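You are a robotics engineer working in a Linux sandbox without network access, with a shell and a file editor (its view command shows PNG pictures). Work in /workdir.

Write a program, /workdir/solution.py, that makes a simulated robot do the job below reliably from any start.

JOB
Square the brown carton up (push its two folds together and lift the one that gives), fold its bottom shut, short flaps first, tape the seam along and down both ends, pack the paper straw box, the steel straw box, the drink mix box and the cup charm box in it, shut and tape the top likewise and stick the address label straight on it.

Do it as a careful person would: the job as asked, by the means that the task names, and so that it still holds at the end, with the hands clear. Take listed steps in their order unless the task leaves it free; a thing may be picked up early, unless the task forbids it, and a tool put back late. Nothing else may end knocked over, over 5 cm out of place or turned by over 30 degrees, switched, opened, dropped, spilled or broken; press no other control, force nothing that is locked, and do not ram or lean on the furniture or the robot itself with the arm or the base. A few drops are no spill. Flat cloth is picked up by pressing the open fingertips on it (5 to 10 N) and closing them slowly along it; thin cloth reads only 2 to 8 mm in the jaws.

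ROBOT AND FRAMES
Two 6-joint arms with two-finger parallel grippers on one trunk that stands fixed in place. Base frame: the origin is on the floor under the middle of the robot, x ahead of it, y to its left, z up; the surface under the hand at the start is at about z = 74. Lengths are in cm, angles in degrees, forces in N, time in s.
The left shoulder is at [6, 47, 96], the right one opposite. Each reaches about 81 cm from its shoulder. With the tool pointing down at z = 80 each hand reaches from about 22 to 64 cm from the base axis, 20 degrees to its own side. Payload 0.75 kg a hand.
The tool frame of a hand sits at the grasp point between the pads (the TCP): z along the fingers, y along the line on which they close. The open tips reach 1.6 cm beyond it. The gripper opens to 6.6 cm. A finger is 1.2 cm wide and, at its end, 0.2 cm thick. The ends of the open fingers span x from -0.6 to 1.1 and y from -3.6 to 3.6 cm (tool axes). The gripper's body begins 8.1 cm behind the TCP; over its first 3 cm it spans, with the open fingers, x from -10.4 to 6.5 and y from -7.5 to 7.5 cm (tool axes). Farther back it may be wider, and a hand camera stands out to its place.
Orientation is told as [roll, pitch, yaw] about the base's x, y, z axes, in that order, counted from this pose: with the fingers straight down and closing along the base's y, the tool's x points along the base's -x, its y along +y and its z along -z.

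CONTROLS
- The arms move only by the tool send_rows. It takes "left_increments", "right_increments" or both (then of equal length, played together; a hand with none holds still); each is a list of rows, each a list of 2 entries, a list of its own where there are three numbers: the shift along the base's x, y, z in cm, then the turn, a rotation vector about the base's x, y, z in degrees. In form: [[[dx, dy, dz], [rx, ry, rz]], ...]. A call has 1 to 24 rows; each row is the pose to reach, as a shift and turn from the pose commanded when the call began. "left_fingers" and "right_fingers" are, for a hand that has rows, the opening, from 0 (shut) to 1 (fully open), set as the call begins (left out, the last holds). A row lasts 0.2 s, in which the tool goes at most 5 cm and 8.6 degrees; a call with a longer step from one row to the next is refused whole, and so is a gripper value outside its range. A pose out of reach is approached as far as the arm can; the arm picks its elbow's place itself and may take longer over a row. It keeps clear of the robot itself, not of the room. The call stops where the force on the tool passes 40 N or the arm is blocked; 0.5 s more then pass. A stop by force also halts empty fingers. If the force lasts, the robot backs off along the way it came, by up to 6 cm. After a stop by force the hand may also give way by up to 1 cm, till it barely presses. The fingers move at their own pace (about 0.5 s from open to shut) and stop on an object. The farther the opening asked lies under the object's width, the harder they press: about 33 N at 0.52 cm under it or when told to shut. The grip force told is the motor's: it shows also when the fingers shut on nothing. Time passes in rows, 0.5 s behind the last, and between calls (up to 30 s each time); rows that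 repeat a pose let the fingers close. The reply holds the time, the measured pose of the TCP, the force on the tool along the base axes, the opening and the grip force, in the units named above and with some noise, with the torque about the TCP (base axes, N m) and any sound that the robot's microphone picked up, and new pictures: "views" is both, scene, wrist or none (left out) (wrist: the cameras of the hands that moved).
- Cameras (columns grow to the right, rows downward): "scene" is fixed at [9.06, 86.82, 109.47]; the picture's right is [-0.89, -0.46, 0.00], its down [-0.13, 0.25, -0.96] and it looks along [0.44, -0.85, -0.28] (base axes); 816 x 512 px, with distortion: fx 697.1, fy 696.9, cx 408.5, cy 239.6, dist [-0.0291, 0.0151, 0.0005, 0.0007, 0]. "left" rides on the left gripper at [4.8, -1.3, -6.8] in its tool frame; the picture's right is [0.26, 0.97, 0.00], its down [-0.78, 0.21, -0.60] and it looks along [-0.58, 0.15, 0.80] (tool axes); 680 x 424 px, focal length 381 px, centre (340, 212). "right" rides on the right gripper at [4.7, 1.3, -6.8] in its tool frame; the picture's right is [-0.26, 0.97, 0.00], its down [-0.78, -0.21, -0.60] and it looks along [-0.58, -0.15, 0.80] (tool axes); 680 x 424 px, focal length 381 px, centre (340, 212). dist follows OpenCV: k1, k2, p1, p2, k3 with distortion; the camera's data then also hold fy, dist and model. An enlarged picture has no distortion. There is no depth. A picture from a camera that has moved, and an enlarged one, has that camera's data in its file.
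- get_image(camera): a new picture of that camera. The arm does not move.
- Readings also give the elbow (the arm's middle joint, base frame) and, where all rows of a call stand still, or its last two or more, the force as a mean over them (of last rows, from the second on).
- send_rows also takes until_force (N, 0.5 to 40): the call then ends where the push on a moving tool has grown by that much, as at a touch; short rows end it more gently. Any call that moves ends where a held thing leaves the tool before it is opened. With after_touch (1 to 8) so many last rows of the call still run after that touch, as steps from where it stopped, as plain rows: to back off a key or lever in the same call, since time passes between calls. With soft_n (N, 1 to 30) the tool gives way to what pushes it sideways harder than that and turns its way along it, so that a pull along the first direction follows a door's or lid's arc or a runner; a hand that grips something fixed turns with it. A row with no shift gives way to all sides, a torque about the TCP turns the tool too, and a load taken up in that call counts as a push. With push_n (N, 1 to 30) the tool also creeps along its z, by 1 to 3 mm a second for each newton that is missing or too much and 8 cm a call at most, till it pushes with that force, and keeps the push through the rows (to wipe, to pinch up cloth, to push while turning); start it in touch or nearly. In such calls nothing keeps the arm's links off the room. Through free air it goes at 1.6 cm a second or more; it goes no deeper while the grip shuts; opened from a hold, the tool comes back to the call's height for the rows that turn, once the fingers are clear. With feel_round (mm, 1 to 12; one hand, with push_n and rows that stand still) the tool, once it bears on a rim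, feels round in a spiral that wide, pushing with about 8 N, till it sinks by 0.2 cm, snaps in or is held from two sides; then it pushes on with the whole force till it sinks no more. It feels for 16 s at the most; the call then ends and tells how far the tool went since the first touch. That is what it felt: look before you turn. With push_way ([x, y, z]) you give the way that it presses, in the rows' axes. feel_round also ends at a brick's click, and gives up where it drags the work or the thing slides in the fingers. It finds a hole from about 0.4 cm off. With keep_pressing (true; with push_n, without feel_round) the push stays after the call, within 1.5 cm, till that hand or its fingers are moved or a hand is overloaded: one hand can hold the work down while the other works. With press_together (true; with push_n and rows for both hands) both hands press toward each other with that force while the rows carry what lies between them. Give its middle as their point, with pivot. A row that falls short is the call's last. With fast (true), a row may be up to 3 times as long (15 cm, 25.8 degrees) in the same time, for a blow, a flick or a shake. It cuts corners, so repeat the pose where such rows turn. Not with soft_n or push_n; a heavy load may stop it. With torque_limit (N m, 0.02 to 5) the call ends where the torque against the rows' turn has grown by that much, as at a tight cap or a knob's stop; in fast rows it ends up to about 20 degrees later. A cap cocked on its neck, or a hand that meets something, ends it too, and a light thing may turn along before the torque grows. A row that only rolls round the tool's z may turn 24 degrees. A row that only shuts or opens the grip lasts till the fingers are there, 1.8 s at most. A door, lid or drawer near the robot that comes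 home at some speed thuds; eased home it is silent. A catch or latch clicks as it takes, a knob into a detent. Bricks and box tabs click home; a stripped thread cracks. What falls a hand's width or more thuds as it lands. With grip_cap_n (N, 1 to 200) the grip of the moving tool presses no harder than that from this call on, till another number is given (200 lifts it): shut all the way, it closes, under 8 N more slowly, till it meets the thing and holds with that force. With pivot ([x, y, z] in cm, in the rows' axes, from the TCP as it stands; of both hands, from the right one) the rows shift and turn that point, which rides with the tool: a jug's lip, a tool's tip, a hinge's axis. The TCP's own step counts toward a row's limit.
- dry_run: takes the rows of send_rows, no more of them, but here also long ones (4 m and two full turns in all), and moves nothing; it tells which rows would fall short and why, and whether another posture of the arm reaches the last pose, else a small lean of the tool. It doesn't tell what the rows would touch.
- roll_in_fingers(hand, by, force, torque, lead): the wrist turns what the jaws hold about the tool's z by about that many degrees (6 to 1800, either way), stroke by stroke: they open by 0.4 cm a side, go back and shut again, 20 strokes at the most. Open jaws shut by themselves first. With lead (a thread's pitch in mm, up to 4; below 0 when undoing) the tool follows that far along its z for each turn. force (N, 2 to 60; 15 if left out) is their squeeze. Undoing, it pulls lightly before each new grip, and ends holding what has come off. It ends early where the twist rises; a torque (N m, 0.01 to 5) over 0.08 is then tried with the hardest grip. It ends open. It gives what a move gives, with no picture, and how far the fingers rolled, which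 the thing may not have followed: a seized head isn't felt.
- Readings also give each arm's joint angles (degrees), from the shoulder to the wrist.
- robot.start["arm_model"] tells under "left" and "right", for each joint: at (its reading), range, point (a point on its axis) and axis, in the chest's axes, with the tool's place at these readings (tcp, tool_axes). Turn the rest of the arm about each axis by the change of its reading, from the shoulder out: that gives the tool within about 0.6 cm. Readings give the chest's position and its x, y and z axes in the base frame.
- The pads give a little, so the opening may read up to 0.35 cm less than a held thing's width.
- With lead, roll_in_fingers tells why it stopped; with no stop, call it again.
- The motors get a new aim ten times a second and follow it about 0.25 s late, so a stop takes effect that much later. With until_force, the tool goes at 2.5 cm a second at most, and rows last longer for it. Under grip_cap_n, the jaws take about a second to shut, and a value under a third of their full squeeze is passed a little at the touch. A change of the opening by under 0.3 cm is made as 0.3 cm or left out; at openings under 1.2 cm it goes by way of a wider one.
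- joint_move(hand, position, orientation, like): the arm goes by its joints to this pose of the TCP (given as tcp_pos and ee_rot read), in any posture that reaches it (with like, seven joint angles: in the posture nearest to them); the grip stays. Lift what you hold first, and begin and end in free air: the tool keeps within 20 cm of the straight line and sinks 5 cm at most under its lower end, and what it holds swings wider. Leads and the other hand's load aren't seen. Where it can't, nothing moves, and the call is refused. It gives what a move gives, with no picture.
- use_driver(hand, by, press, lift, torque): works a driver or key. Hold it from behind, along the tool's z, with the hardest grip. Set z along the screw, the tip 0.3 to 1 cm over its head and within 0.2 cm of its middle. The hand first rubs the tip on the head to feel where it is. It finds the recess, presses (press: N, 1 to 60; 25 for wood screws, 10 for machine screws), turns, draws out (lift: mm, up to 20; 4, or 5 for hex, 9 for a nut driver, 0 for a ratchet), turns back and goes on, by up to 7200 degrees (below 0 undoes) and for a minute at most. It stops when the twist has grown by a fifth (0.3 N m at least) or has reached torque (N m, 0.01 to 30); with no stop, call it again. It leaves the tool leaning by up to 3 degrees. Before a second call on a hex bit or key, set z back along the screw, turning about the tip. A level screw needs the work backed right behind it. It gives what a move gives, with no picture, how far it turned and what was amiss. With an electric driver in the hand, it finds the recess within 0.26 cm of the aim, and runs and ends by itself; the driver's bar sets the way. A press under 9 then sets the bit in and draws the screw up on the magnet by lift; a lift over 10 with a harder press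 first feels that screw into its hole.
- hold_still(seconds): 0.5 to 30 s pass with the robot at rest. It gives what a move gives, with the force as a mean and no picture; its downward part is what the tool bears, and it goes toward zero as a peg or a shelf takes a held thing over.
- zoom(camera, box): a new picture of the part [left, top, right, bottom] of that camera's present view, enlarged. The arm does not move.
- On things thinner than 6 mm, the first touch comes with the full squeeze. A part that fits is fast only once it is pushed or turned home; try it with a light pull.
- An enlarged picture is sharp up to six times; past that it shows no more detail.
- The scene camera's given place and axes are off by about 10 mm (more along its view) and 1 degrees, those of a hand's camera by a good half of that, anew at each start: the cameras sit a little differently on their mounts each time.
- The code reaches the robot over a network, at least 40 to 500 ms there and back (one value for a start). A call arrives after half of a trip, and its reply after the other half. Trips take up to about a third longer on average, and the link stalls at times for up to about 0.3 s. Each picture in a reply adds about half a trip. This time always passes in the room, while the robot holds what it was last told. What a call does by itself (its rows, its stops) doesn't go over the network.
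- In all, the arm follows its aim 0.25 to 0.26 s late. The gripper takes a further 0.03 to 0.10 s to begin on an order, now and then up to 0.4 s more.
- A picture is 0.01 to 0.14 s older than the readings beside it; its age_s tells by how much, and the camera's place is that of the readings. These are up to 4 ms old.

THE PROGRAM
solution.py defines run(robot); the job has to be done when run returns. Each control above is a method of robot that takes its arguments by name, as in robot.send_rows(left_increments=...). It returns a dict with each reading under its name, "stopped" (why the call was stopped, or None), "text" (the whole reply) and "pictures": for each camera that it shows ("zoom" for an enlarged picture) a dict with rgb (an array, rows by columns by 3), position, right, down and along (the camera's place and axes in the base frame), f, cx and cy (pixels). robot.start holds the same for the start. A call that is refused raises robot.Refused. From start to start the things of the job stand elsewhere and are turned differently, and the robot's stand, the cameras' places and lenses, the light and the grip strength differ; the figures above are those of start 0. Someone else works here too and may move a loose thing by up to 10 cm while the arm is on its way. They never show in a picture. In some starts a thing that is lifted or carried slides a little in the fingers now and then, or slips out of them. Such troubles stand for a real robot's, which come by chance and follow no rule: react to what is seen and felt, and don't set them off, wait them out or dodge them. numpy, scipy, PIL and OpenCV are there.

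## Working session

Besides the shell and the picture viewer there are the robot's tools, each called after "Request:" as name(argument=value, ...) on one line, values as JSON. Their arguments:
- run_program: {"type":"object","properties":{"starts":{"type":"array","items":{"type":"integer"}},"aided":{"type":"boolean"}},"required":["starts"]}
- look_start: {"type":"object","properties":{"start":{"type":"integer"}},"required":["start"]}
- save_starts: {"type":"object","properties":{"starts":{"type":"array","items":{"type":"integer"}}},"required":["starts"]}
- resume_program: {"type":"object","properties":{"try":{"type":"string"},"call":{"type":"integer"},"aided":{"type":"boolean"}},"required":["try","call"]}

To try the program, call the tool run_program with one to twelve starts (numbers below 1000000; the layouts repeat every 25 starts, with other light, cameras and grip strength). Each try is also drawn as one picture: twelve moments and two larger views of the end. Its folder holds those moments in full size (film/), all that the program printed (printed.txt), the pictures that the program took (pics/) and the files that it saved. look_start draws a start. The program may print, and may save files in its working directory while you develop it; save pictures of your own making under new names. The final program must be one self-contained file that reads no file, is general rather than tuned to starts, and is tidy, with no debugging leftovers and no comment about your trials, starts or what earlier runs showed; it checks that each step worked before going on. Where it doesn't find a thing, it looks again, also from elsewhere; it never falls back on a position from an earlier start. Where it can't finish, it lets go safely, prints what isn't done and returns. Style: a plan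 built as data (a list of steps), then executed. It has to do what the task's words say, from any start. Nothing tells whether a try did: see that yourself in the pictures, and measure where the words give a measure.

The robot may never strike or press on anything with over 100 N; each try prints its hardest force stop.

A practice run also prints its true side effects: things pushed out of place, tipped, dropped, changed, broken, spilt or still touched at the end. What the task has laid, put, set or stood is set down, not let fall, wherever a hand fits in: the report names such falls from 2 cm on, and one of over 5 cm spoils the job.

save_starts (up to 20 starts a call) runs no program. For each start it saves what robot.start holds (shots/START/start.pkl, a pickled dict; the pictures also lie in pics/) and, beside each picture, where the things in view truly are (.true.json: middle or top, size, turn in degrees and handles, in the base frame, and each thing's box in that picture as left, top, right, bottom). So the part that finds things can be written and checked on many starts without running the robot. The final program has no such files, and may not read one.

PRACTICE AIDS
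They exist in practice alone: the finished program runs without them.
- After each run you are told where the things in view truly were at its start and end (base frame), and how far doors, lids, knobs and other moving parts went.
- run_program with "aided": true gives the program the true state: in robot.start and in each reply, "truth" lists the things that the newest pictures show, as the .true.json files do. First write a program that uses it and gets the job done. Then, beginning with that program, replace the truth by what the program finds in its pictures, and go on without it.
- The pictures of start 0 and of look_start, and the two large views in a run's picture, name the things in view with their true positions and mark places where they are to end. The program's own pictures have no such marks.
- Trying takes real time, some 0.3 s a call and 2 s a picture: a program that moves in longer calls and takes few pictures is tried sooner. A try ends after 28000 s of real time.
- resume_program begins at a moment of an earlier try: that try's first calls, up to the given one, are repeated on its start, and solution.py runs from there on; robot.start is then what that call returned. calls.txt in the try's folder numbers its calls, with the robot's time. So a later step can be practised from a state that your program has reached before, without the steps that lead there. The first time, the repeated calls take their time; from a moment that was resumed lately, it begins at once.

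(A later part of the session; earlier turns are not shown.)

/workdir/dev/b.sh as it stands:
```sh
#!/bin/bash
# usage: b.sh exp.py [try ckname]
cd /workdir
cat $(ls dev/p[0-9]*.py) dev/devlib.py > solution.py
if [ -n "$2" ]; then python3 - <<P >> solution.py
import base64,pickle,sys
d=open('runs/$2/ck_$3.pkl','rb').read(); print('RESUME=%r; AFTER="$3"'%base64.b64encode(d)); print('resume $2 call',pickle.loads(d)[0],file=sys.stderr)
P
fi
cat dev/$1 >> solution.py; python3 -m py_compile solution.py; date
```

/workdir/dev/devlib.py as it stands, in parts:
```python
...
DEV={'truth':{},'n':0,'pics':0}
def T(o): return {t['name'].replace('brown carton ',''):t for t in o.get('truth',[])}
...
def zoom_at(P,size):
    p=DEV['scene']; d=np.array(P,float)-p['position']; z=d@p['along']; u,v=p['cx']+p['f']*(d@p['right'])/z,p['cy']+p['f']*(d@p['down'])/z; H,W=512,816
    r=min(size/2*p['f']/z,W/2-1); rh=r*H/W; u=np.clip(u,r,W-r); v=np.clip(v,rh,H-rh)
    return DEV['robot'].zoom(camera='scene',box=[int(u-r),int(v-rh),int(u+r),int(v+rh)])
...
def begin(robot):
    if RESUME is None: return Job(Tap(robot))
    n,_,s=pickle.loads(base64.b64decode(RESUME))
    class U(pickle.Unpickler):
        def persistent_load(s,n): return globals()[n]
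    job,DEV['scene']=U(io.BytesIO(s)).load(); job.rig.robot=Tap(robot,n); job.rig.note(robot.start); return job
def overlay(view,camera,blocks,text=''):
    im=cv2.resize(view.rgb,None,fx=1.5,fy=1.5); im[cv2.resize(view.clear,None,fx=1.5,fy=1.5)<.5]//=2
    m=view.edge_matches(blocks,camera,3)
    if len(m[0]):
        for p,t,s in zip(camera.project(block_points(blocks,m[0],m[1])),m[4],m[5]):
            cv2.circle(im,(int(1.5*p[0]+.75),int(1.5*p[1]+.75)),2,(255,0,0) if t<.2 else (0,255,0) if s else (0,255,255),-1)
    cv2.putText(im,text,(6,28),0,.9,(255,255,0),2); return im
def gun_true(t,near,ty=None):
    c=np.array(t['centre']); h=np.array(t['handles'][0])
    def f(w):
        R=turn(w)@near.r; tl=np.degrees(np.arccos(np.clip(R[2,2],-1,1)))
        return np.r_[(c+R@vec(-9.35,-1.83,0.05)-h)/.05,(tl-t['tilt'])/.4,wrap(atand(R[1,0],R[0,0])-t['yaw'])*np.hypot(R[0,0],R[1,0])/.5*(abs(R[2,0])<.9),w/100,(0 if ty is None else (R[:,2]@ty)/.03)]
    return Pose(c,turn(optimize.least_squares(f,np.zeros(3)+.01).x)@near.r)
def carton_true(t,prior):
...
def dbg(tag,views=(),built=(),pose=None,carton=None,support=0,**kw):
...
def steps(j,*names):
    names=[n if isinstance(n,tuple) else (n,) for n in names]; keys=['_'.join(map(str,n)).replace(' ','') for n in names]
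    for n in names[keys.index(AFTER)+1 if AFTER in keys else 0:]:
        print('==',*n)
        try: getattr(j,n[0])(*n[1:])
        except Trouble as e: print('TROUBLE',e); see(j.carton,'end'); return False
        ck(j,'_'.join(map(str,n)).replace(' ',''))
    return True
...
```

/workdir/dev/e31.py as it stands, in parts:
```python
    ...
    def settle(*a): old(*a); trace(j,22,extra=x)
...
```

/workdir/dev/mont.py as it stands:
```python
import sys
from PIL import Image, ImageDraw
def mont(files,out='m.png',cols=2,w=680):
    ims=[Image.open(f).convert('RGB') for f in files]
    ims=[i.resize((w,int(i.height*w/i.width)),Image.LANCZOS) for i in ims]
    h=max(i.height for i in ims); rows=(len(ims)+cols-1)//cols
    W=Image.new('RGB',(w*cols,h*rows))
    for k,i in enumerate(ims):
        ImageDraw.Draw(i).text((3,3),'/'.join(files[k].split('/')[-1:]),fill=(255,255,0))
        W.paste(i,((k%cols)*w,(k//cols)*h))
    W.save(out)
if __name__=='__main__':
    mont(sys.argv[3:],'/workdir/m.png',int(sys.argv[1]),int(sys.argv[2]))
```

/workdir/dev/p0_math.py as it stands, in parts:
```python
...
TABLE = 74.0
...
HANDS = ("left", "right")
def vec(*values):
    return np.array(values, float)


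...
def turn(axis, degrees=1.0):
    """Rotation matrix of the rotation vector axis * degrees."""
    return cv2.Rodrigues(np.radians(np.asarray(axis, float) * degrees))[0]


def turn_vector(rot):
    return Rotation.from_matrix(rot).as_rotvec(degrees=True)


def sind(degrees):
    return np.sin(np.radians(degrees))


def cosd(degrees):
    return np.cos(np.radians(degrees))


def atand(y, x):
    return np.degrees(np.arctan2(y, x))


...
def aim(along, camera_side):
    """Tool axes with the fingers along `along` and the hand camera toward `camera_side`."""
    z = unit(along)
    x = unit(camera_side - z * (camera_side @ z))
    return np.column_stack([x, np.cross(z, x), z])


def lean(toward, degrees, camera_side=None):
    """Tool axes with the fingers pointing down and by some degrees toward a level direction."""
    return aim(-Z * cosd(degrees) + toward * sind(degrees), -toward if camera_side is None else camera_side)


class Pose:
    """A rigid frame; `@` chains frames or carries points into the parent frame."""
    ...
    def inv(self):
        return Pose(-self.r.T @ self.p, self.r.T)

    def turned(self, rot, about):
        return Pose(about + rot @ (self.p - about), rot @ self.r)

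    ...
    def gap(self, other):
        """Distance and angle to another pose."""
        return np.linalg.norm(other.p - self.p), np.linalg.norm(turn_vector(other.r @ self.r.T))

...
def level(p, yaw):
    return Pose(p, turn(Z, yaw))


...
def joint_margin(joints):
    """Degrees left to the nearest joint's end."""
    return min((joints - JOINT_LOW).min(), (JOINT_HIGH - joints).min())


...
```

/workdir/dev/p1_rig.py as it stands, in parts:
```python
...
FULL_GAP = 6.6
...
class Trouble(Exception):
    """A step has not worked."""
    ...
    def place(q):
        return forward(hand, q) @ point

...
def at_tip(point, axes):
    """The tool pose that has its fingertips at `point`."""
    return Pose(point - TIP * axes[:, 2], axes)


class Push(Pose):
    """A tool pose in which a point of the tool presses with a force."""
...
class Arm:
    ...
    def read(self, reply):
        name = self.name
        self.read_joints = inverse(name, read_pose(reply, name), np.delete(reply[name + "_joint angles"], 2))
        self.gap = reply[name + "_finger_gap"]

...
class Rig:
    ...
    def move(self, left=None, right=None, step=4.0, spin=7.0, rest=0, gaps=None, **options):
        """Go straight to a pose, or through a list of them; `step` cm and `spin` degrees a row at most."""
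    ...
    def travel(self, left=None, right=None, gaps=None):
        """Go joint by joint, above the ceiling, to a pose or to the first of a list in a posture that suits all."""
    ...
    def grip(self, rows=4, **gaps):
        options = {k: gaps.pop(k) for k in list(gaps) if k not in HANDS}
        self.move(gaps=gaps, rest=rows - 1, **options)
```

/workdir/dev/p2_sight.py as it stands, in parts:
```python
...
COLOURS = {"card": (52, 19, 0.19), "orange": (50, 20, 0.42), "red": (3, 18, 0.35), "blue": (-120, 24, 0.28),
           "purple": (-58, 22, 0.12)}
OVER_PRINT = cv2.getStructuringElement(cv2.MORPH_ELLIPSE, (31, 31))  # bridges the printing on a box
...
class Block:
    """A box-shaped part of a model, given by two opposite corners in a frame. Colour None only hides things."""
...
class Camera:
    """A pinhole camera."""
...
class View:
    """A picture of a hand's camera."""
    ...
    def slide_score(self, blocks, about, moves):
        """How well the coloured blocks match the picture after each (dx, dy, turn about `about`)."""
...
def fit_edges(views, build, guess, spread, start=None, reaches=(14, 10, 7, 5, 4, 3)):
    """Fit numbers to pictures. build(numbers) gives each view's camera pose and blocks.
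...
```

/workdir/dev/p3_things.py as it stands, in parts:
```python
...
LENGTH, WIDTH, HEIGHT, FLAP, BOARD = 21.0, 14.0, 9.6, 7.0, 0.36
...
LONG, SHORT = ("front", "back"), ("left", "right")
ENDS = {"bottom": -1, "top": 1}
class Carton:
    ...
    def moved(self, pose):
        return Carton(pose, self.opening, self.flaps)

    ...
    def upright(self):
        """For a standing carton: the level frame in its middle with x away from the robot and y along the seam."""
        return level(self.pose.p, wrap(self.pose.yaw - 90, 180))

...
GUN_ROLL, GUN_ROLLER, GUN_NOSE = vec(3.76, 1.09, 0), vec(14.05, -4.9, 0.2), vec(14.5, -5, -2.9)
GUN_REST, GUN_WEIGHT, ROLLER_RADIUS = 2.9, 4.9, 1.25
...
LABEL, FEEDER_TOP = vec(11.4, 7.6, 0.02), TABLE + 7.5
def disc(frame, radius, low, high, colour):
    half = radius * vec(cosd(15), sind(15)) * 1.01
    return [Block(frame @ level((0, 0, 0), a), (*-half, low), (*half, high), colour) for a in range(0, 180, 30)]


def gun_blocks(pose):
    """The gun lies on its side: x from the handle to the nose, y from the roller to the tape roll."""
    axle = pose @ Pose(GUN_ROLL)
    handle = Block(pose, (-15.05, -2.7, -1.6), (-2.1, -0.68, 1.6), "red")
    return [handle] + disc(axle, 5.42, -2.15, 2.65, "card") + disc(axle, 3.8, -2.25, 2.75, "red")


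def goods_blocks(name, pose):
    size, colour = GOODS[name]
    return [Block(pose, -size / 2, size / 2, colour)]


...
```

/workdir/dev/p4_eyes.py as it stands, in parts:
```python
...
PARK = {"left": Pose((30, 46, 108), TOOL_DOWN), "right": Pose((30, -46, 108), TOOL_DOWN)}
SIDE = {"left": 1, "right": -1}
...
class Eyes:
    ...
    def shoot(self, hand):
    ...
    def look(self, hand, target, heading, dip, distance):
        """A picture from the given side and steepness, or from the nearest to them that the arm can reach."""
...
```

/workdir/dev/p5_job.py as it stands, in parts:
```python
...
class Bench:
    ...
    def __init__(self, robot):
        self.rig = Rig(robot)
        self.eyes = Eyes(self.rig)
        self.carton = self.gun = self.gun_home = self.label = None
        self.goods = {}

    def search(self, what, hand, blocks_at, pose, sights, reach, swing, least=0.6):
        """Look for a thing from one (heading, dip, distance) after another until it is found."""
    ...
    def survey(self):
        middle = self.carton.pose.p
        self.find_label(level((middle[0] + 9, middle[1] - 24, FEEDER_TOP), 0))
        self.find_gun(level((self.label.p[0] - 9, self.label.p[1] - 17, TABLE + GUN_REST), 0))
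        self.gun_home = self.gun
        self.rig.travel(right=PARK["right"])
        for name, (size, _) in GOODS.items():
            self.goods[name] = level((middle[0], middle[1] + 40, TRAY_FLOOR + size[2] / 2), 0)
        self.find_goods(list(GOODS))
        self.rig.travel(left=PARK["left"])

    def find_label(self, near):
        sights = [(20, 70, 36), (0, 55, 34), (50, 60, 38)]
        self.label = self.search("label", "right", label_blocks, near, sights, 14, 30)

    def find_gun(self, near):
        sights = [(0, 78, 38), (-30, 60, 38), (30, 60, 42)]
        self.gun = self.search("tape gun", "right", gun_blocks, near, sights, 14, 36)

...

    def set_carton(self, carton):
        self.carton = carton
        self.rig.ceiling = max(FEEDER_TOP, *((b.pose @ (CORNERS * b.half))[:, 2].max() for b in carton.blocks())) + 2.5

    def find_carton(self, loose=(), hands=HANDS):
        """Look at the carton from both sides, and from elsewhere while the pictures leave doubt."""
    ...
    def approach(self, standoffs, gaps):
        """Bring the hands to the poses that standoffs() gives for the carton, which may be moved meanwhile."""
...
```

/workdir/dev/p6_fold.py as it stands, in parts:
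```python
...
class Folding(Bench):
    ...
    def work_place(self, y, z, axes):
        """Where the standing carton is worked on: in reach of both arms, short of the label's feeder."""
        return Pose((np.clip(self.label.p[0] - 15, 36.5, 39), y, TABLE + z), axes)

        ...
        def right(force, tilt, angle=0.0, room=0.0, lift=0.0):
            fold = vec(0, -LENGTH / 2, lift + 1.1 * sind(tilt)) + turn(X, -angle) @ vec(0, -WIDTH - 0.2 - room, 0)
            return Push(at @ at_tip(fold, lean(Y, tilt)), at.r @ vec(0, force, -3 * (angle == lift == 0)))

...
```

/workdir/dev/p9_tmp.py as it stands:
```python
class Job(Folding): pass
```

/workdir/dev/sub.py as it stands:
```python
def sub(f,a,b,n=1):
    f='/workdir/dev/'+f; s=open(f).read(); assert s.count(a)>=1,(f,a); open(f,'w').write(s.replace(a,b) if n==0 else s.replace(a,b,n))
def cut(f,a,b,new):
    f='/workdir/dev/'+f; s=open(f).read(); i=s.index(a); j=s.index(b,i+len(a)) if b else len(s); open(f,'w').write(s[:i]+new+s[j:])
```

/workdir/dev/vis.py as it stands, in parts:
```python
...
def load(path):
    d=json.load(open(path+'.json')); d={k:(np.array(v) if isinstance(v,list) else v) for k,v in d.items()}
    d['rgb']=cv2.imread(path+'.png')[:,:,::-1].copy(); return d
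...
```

```bash
cd /workdir; cat > dev/p7_tape.py <<'E'


# ---------------------------------------------------------------- taping

END, TOP = LENGTH / 2 + BOARD, HEIGHT / 2 + BOARD / 2  # the carton's outer faces, from its middle
GUN_GRASP = Pose((-7.7, -1.75, -0.3), aim(-Z, -X))


def gun_hold(along, aside, swing):
    """The tool's pose in the gun's frame once the gun has swung in the fingers."""
    return Pose((along, GUN_GRASP.p[1], aside), turn(Y, -swing) @ GUN_GRASP.r)


def gun_on(roller, slant):
    """The hanging gun with its roller at a point, the handle slanting toward the robot's right."""
    axes = turn(X, slant) @ np.column_stack([-Z, Y, X])
    return Pose(roller - axes @ GUN_ROLLER, axes)


class Taping(Folding):
    """The steps with the tape gun."""

    def slide_carton(self, y):
        """Take the standing carton between the open hands and slide it to its place, square to the robot."""
        def clamp(at, room, force=0, lift=0):
            return {hand: Push(at @ at_tip(vec(0, side * (END + room), 1.8 + lift), lean(-side * Y, 45)), -side * force * at.r[:, 1])
                    for hand, side in SIDE.items()}

        rig, goal = self.rig, self.work_place(y, self.carton.pose.p[2] - TABLE, np.eye(3))
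        for _ in range(3):
            if np.all(goal.gap(self.carton.upright()) < vec(1.5, 4)):
                return
            self.approach(lambda: clamp(self.carton.upright(), 4, lift=12), dict(left=FULL_GAP, right=FULL_GAP))
            at = self.carton.upright()
            rig.move(**clamp(at, 2), rest=1)
            rig.settle(*HANDS)
            rig.move(**clamp(at, 0), step=1)
            rig.move(**clamp(at, 0, 9), rest=1)
            rig.move(**clamp(goal, 0, 9), step=1.2, spin=2.5, rest=2)
            rig.move(**clamp(goal, 0), rest=1)
            rig.move(**clamp(goal, 2.5), step=1.5)
            rig.move(**clamp(goal, 4, lift=12))
            self.set_carton(self.carton.moved(goal @ at.inv() @ self.carton.pose))
            self.find_carton()
        raise Trouble("the carton does not slide into place")

    def take_gun(self):
        """Raise the handle round the nose, so that the gun swings in the fingers till it hangs like a pen."""
        rig = self.rig
        self.gun = self.hover("right", gun_blocks, self.gun, lambda gun: gun @ GUN_GRASP + 15 * Z, self.find_gun)
        self.gun_home = self.gun_home or self.gun
        grasp, nose, across = self.gun @ GUN_GRASP, self.gun @ GUN_NOSE, self.gun.r[:, 1]
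        rig.move(right=grasp + 4.5 * Z, rest=1, gaps=dict(right=5))
        rig.settle("right")
        rig.move(right=grasp, step=2, rest=1)
        rig.grip(right=0)
        if not 1.6 < rig.right.gap < 2.8:
            raise Trouble("the gun's handle is not between the fingers")
        rig.move(right=[Pose(grasp.turned(turn(across, angle), nose).p, grasp.r) for angle in (15, 30, 45, 55)], step=1.5, rest=1)
        rig.right.load = (10 * Z, GUN_WEIGHT)
        high = rig.right.goal + 13 * Z - 10 * self.gun.r[:, 0]
        rig.move(right=[high, high.turned(turn(across, -40), high.p)], step=2, spin=4, rest=3)
        self.hold = gun_hold(-9, -0.5, 110)

    def rolling(self, at, y, z, normal, slant, force=0, room=0):
        """The tool's goal for the roller on the carton at (y, z), whose face there looks `normal` degrees from left to up."""
        away = vec(0, cosd(normal), sind(normal))
        gun = at @ gun_on(vec(0, y, z) + (ROLLER_RADIUS + room) * away, slant)
        tool, push = gun @ self.hold, -force * at.r @ away
        twist = (np.cross(push, gun @ GUN_ROLLER - tool.p) + np.cross(GUN_WEIGHT * Z, gun @ GUN_ROLL - tool.p)) @ at.r[:, 0] / 100
        flex = np.sign(twist) * np.interp(abs(twist), [0.3, 0.8, 1.5], [0, 5.5, 6.3])
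        return Push(tool.turned(turn(at.r[:, 0], -flex), tool.p), push, self.hold.inv() @ GUN_ROLLER)
E
python3 - <<'E'
exec(open('/workdir/dev/sub.py').read())
sub('p5_job.py','''        self.find_label(level((middle[0] + 9, middle[1] - 24, FEEDER_TOP), 0))
        self.find_gun(level((self.label.p[0] - 9, self.label.p[1] - 17, TABLE + GUN_REST), 0))
        self.gun_home = self.gun
''','''        self.label = self.find_label(level((middle[0] + 9, middle[1] - 24, FEEDER_TOP), 0))
        self.gun = self.find_gun(level((self.label.p[0] - 9, self.label.p[1] - 17, TABLE + GUN_REST), 0))
''')
sub('p5_job.py','''        self.label = self.search("label"''','''        return self.search("label"''')
sub('p5_job.py','''        self.gun = self.search("tape gun"''','''        return self.search("tape gun"''')
sub('p5_job.py','''    def set_carton(self, carton):''','''    def hover(self, hand, blocks_at, pose, standoff, find):
        """Bring the open hand to its standoff at a thing, which may be moved meanwhile, and return the thing's pose."""
        for _ in range(3):
            self.rig.travel(**{hand: standoff(pose)}, gaps={hand: FULL_GAP})
            view = self.eyes.shoot(hand)
            found, _, support = place([view], blocks_at, pose, 2, 6)
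            dbg('hover', pose=found, support=support, views=[view], built=[(view.camera, blocks_at(found))])  # DEV
            if support > 0.55:
                return found
            before, pose = pose, find(pose)
            if np.all(before.gap(pose) < vec(0.7, 4)):
                self.rig.travel(**{hand: standoff(pose)})
                return pose
        raise Trouble("a thing does not stay where it is")

    def set_carton(self, carton):''')
sub('p5_job.py','self.carton = self.gun = self.gun_home = self.label = None','self.carton = self.gun = self.gun_home = self.hold = self.label = None')
sub('p9_tmp.py','Folding','Taping')
E
cat >> dev/devlib.py <<'E'
def gsee(j,tag='',size=45):
    a=j.rig.right; g=a.pose@j.hold.inv(); t=T(zoom_at(g.p,size))
    if 'red tape gun' not in t: print(tag,'gun unseen'); return
    e=gun_true(t['red tape gun'],g,a.pose.r[:,1]); h=e.inv()@a.pose; c=carton_true(t,j.carton) if any('wall' in k for k in t) else j.carton; u=c.upright().inv()
    print(f"  gun {tag} #{DEV['n']} hold={h.p.round(1)} b={atand(h.r[0,2],-h.r[2,2]):.1f} flex={-57*h.r[0,1]:.0f} roller true={(u@(e@GUN_ROLLER)).round(1)} est={(j.carton.upright().inv()@(g@GUN_ROLLER)).round(1)} steer={57*(u.r@e.r[:,2])[1]:.1f} g={a.gap} m={joint_margin(a.joints):.0f} c={(c.pose.p-j.carton.pose.p).round(1)[:2]} f={[round(c.flaps[w,e]) for e in ENDS for w in LONG]}")
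    return h
E
cat > dev/e33.py <<'E'
def run(robot):
    j=begin(robot); DEV['quiet']=.55; rig=j.rig
    if not steps(j,('fold_long_flaps','bottom'),('slide_carton',-18),'take_gun'): return
    gsee(j,'up'); at=j.carton.upright()
    rig.travel(left=PARK['left'])
    g=j.rolling(at,-2,TOP,90,35,0,8); rig.move(right=[Pose(rig.right.goal.p*vec(1,1,0)+g.p[2]*Z,rig.right.goal.r),g],spin=5,rest=2); gsee(j,'over')
    for k,(h,d,r) in enumerate([(-90,20,36),(-110,25,36),(-70,25,36),(-90,40,40)]):
        v=j.eyes.look('left',at@vec(0,-2,TOP+12),h,d,r); cv2.imwrite(f'g{k}.png',v.rgb[:,:,::-1])
        pickle.dump((v.rgb,v.camera.pose.p,v.camera.pose.r,v.white,rig.right.pose.p,rig.right.pose.r,T(DEV['seen'])),open(f'g{k}.pkl','wb'))
E
dev/b.sh e33.py 081_start6 fold_long_flaps_bottom
```

```text
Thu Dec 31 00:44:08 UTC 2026resume 081_start6 call 199
```

Request:
resume_program(try="081_start6", call=199, aided=true)

```text
start 6: the program ran to its end; ended at 548 s after 63 calls; force stops 0; side effects: parcel gun is still touched; picture: runs/082_start6/film.png
truly, at the start (base frame, cm): brown carton middle [46.4, 9.2, 74.2], turned -80.0 degrees; paper straw box middle [45.8, 50.0, 76.0], turned -7.0 degrees; brown carton inside top [42.3, 8.4, 81.3], turned -80.0 degrees; steel straw box middle [44.9, 42.8, 75.6], turned -7.0 degrees; drink mix box middle [49.2, 34.8, 76.2], turned -7.0 degrees; cup charm box middle [38.9, 36.1, 75.9], turned -7.0 degrees; address label middle [54.4, -22.0, 81.5], turned -90.0 degrees; red tape gun middle [44.9, -39.5, 76.9], turned 5.0 degrees; white goods tray middle [44.9, 42.7, 74.6], turned -97.0 degrees; brown carton left bottom flap middle [37.9, 11.2, 74.8], turned to 0.0 degrees (shut 90.0, open 0.0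); brown carton left wall middle [45.8, 12.6, 74.8], turned to 2.0 degrees (shut 90.0, open 0.0); brown carton front bottom flap middle [38.2, 7.7, 74.2], turned to 0.0 degrees (shut 90.0, open 0.0); brown carton left top flap middle [53.7, 14.0, 74.8], turned to 0.0 degrees (shut 90.0, open 0.0); brown carton front top flap middle [54.7, 10.6, 74.2], turned to 0.0 degrees (shut 90.0, open 0.0)
truly, at the end (base frame, cm): brown carton middle [30.5, -18.5, 85.9], turned -89.0 degrees; paper straw box middle [45.8, 50.0, 76.0], turned -7.0 degrees; brown carton inside top [37.7, -18.4, 90.1], turned -89.0 degrees; steel straw box middle [44.9, 42.8, 75.6], turned -7.0 degrees; drink mix box middle [49.2, 34.8, 76.2], turned -7.0 degrees; cup charm box middle [38.9, 36.1, 75.9], turned -7.0 degrees; address label middle [54.4, -22.0, 81.5], turned -90.0 degrees; red tape gun middle [38.1, -24.4, 114.0], turned 96.0 degrees; brown carton front bottom flap middle [32.9, -18.5, 93.3], turned to 42.6 degrees (shut 90.0, open 0.0); brown carton back bottom flap middle [42.6, -18.4, 93.5], turned to 39.6 degrees (shut 90.0, open 0.0); brown carton right bottom flap middle [37.8, -25.6, 90.6], turned to 85.8 degrees (shut 90.0, open 0.0); brown carton right wall middle [37.8, -29.1, 85.9], turned to 89.7 degrees (shut 90.0, open 0.0); brown carton left bottom flap middle [37.6, -11.3, 90.6], turned to 86.2 degrees (shut 90.0, open 0.0); brown carton back wall middle [44.9, -18.4, 85.9], turned to 90.3 degrees (shut 90.0, open 0.0); brown carton left wall middle [37.6, -7.8, 85.9], turned to 89.7 degrees (shut 90.0, open 0.0); brown carton right top flap middle [37.8, -29.1, 77.9], turned to 0.0 degrees (shut 90.0, open 0.0)
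truly, parts that move: brown carton left bottom flap turns from 90 (shut) to 0 (open) degrees: 0 at the start, 0 to 133.3 on the way, 86.2 at the end; brown carton left wall turns from 90 (shut) to 0 (open) degrees: 2 at the start, 2 to 91.7 on the way, 89.7 at the end; brown carton front bottom flap turns from 90 (shut) to 0 (open) degrees: 0 at the start, 0 to 74.3 on the way, 42.6 at the end; brown carton left top flap turns from 90 (shut) to 0 (open) degrees: 0 at the start, 0 to 0 on the way, 0 at the end; brown carton front top flap turns from 90 (shut) to 0 (open) degrees: 0 at the start, 0 to 1.2 on the way, 1 at the end; brown carton right bottom flap turns from 90 (shut) to 0 (open) degrees: -0.1 at the start, -0.1 to 132.9 on the way, 85.8 at the end; brown carton right wall turns from 90 (shut) to 0 (open) degrees: 84 at the start, 84 to 91.7 on the way, 89.7 at the end; brown carton back bottom flap turns from 90 (shut) to 0 (open) degrees: -0.1 at the start, -0.1 to 73.7 on the way, 39.6 at the end
== slide_carton -18
glance #203 sup=0.31 p=[38.4 -5.2 85.8] yaw=88 ez=-1.00 o=89 b=43,85,41,85 ERR=[ 0.4  0.3 -0.1][-0.  0.  0.] o-1 
carton #207 sup=0.58 p=[38.4 -5.3 85.8] yaw=88 ez=-1.00 o=88 b=43,85,41,85 ERR=[ 0.4  0.2 -0.1][-0.  0.  0.] o-1 
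carton #211 sup=0.64 p=[38.4 -5.3 85.8] yaw=88 ez=-1.00 o=89 b=43,85,41,85 ERR=[ 0.4  0.2 -0.1][-0.  0.  0.] o-1 
carton #215 sup=0.69 p=[38.4 -5.3 85.8] yaw=88 ez=-1.00 o=89 b=43,85,41,85 ERR=[ 0.4  0.2 -0.1][0. 0. 0.] o-1 
carton #230 sup=0.62 p=[ 38.1 -18.3  85.8] yaw=91 ez=-1.00 o=88 b=43,85,41,85 ERR=[ 0.4  0.2 -0.1][-0.  0.  0.] o-2 
carton #234 sup=0.62 p=[ 38.1 -18.3  85.8] yaw=91 ez=-1.00 o=88 b=43,85,41,85 ERR=[ 0.4  0.2 -0.1][0. 0. 0.] o-2 
carton #239 sup=0.65 p=[ 38.2 -18.2  85.8] yaw=91 ez=-1.00 o=89 b=43,85,41,85 ERR=[ 0.5  0.2 -0.1][-0.  0.  0.] o-1 
== take_gun
hover #242 sup=0.49 p=[ 45.4 -39.1  76.9] yaw=4.1
  gun up #251 hold=[-9.3 -1.5 -0.9] b=110.8 flex=1 roller true=[ 10.8 -26.1  -0.2] est=[ 10.2 -25.7   0.2] steer=2.4 g=2.17 m=54 c=[-0.5 -0.2] f=[43, 40, 0, 0]
  gun over #254 hold=[-9.1 -1.4 -1. ] b=113.2 flex=1 roller true=[-0.1 -1.6 14.2] est=[ 0.1 -1.4 14.7] steer=2.1 g=2.17 m=46 c=[-0.5 -0.2] f=[43, 40, 0, 0]
```

```bash
cd /workdir; d=runs/082_start6; python3 dev/mont.py 3 640 $d/g?.png $d/v0242*hover.jpg $d/v0203_001*.jpg
```

```text
(no output)
```

View /workdir/m.png

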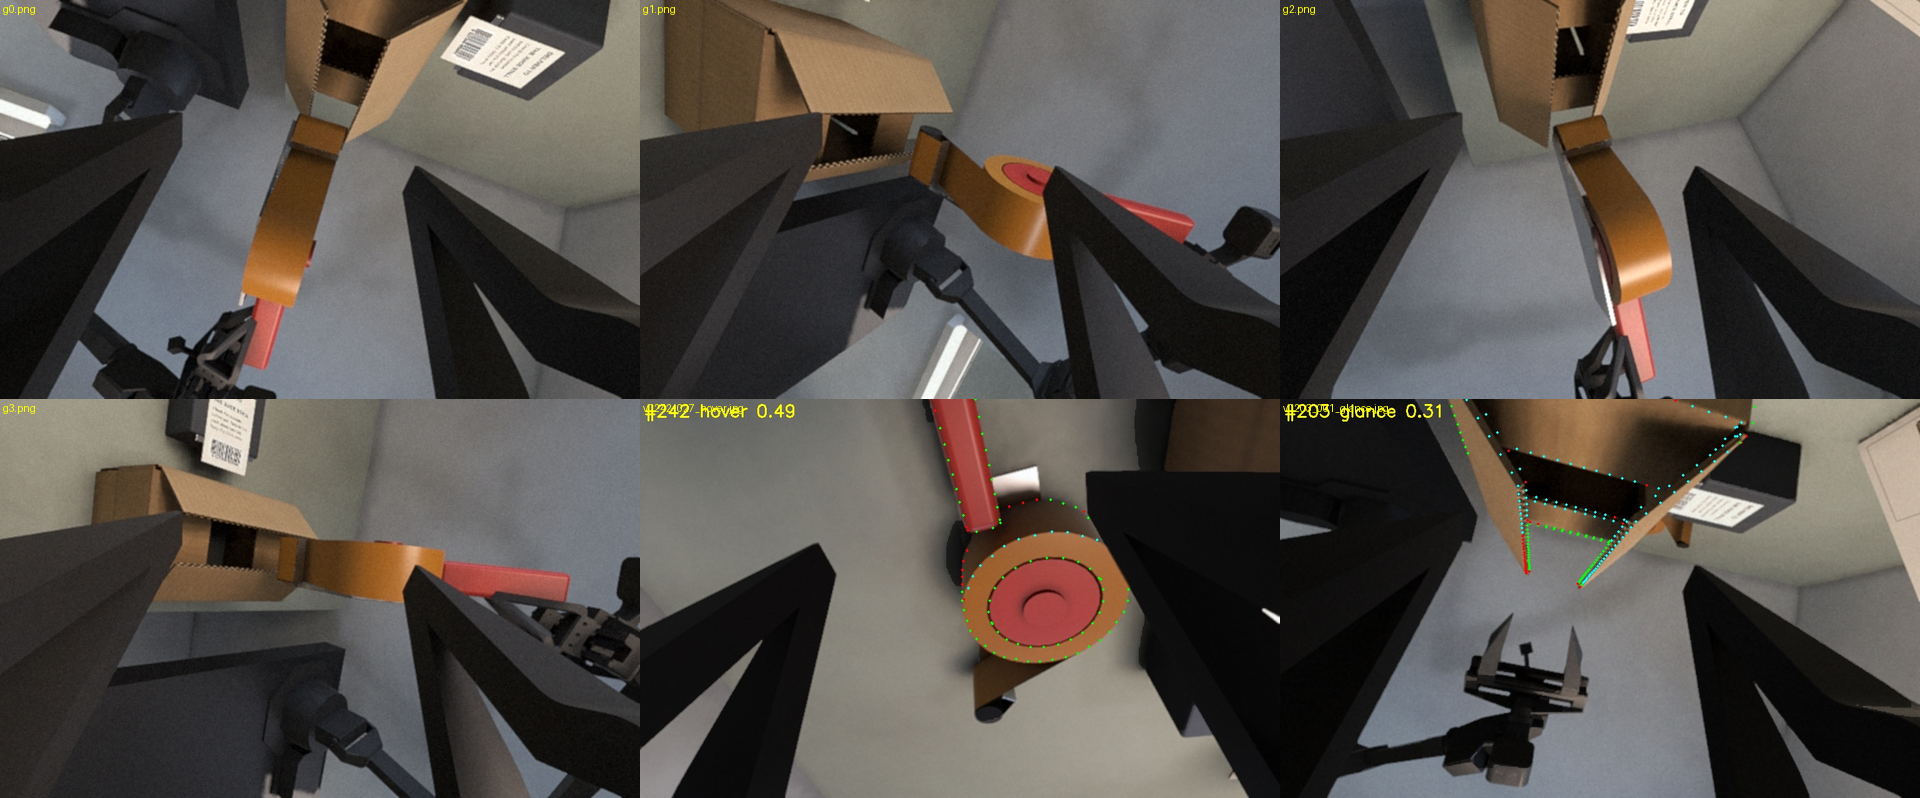

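```bash
cd /workdir; python3 - <<'E'
exec(open('/workdir/dev/sub.py').read())
sub('p3_things.py','''def goods_blocks(name, pose):''','''def hanging_gun_blocks(pose):
    """The gun with the tape that runs from its roll round the roller to the blade."""
    def ribbon(first, last):
        length, heading = np.linalg.norm(last - first), atand(*(last - first)[::-1])
        return Block(pose @ level((*first, 0), heading), (0, -0.05, -2.15), (length, 0.05, 2.65), "tape")

    return gun_blocks(pose, "tape") + [ribbon(vec(8.64, 3.44), vec(12.92, -5.44)), ribbon(vec(15, -4), vec(12.6, -2.1))]


def goods_blocks(name, pose):''')
sub('p3_things.py','def gun_blocks(pose):','def gun_blocks(pose, roll="card"):')
sub('p3_things.py','disc(axle, 5.42, -2.15, 2.65, "card")','disc(axle, 5.42, -2.15, 2.65, roll)')
sub('p2_sight.py','''"purple": (-58, 22, 0.12)}''','''"purple": (-58, 22, 0.12), "tape": (56, 20, 0.62)}''')
cut('p7_tape.py','def gun_hold(','def gun_on(','''def gun_hold(numbers):
    """The tool's pose in the gun's frame: a place, and turns about the gun's x, y (the swing in the fingers) and z."""
    return Pose(numbers[:3], turn(numbers[3:] * vec(1, 0, 1)) @ turn(Y, -numbers[4]) @ GUN_GRASP.r)


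def fit_hold(views, tool):
    """How the gun hangs in the fingers, and how well the pictures bear that out."""
    def blocks(numbers):
        return hanging_gun_blocks(tool @ gun_hold(numbers).inv())

    def overlap(numbers):
        return sum(view.slide_score(blocks(numbers), tool.p, np.zeros((1, 3)))[0] for view in views)

    rough = max((vec(along, -1.6, -0.9, 0, swing, 0) for along in (-9, -11) for swing in range(84, 140, 3)), key=overlap)
    numbers, _, support = fit_edges(views, lambda numbers: [(view.camera, blocks(numbers)) for view in views], rough,
                                    vec(1.5, 0.3, 0.6, 2, 5, 2))
    return gun_hold(numbers), support


''')
sub('p7_tape.py','gun_hold(-9, -0.5, 110)','gun_hold(vec(-9, -1.6, -0.9, 0, 110, 0))')
E
cat > dev/g7.py <<'E'
import glob,sys,time
for f in sorted(glob.glob('/workdir/dev/p[0-9]*.py'))+['/workdir/dev/devlib.py']: exec(open(f).read())
V=[]
for k in range(4):
    rgb,p,r,w,tp,tr,t=pickle.load(open(f'runs/082_start6/g{k}.pkl','rb')); V.append(View(rgb,Camera(Pose(p,r),381,vec(339.5,211.5)),w)); tool=Pose(tp,tr)
v=V[0]
for n,(x,y) in dict(roll=(300,260),web=(325,190),tail=(338,138),flap=(420,50),wall=(318,40),inner=(380,8)).items(): c=v.chroma[y,x]; print(n,round(abs(c),2),round(np.angle(c,deg=True)),round(v.light[y,x],2))
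e=gun_true(t['red tape gun'],tool@gun_hold(vec(-9,-1.6,-.9,0,110,0)).inv(),tool.r[:,1])
ims=[]
for s in ([0],[1],[2],[3],[0,1],[0,1,2]):
    t0=time.time(); h,sup=fit_hold([V[k] for k in s],tool); g=tool@h.inv()
    print(s,round(sup,2),h.p,round(atand(h.r[0,2],-h.r[2,2]),1),'roller err',g@GUN_ROLLER-e@GUN_ROLLER,turn_vector(g.r@e.r.T).round(1),round(time.time()-t0,1))
cv2.imwrite('m.png',np.hstack([cv2.resize(overlay(v,v.camera,hanging_gun_blocks(g))[:,:,::-1],None,fx=.6,fy=.6) for v in V[:3]]))
E
python3 dev/g7.py
```

```text
roll 0.86 59 4.36
web 0.78 59 4.0
tail 0.75 57 4.2
flap 0.25 43 5.03
wall 0.33 45 4.56
inner 0.39 47 4.73
[0] 0.56 [-9.51 -1.69 -1.47] 112.9 roller err [ 0.59  0.67 -0.04] [ 0.5 -0.4 -0.2] 0.3
[1] 0.5 [-8.75 -1.46 -1.25] 113.5 roller err [ 0.07 -0.23  0.31] [-0.2  1.2 -1.2] 0.3
[2] 0.46 [-9.49 -1.54 -1.33] 114.5 roller err [-0.28  0.52 -0.11] [ 0.4  1.6 -0. ] 0.3
[3] 0.46 [-8.7  -1.54 -1.51] 113.7 roller err [ 0.29 -0.28  0.33] [-0.5  0.9 -0.6] 0.3
[0, 1] 0.48 [-9.37 -1.64 -1.37] 112.9 roller err [ 0.44  0.38 -0.04] [ 0.   0.1 -0.8] 0.6
[0, 1, 2] 0.44 [-9.39 -1.63 -1.34] 113.6 roller err [ 0.08  0.17 -0.18] [-0.6  1.  -0.7] 0.9
```

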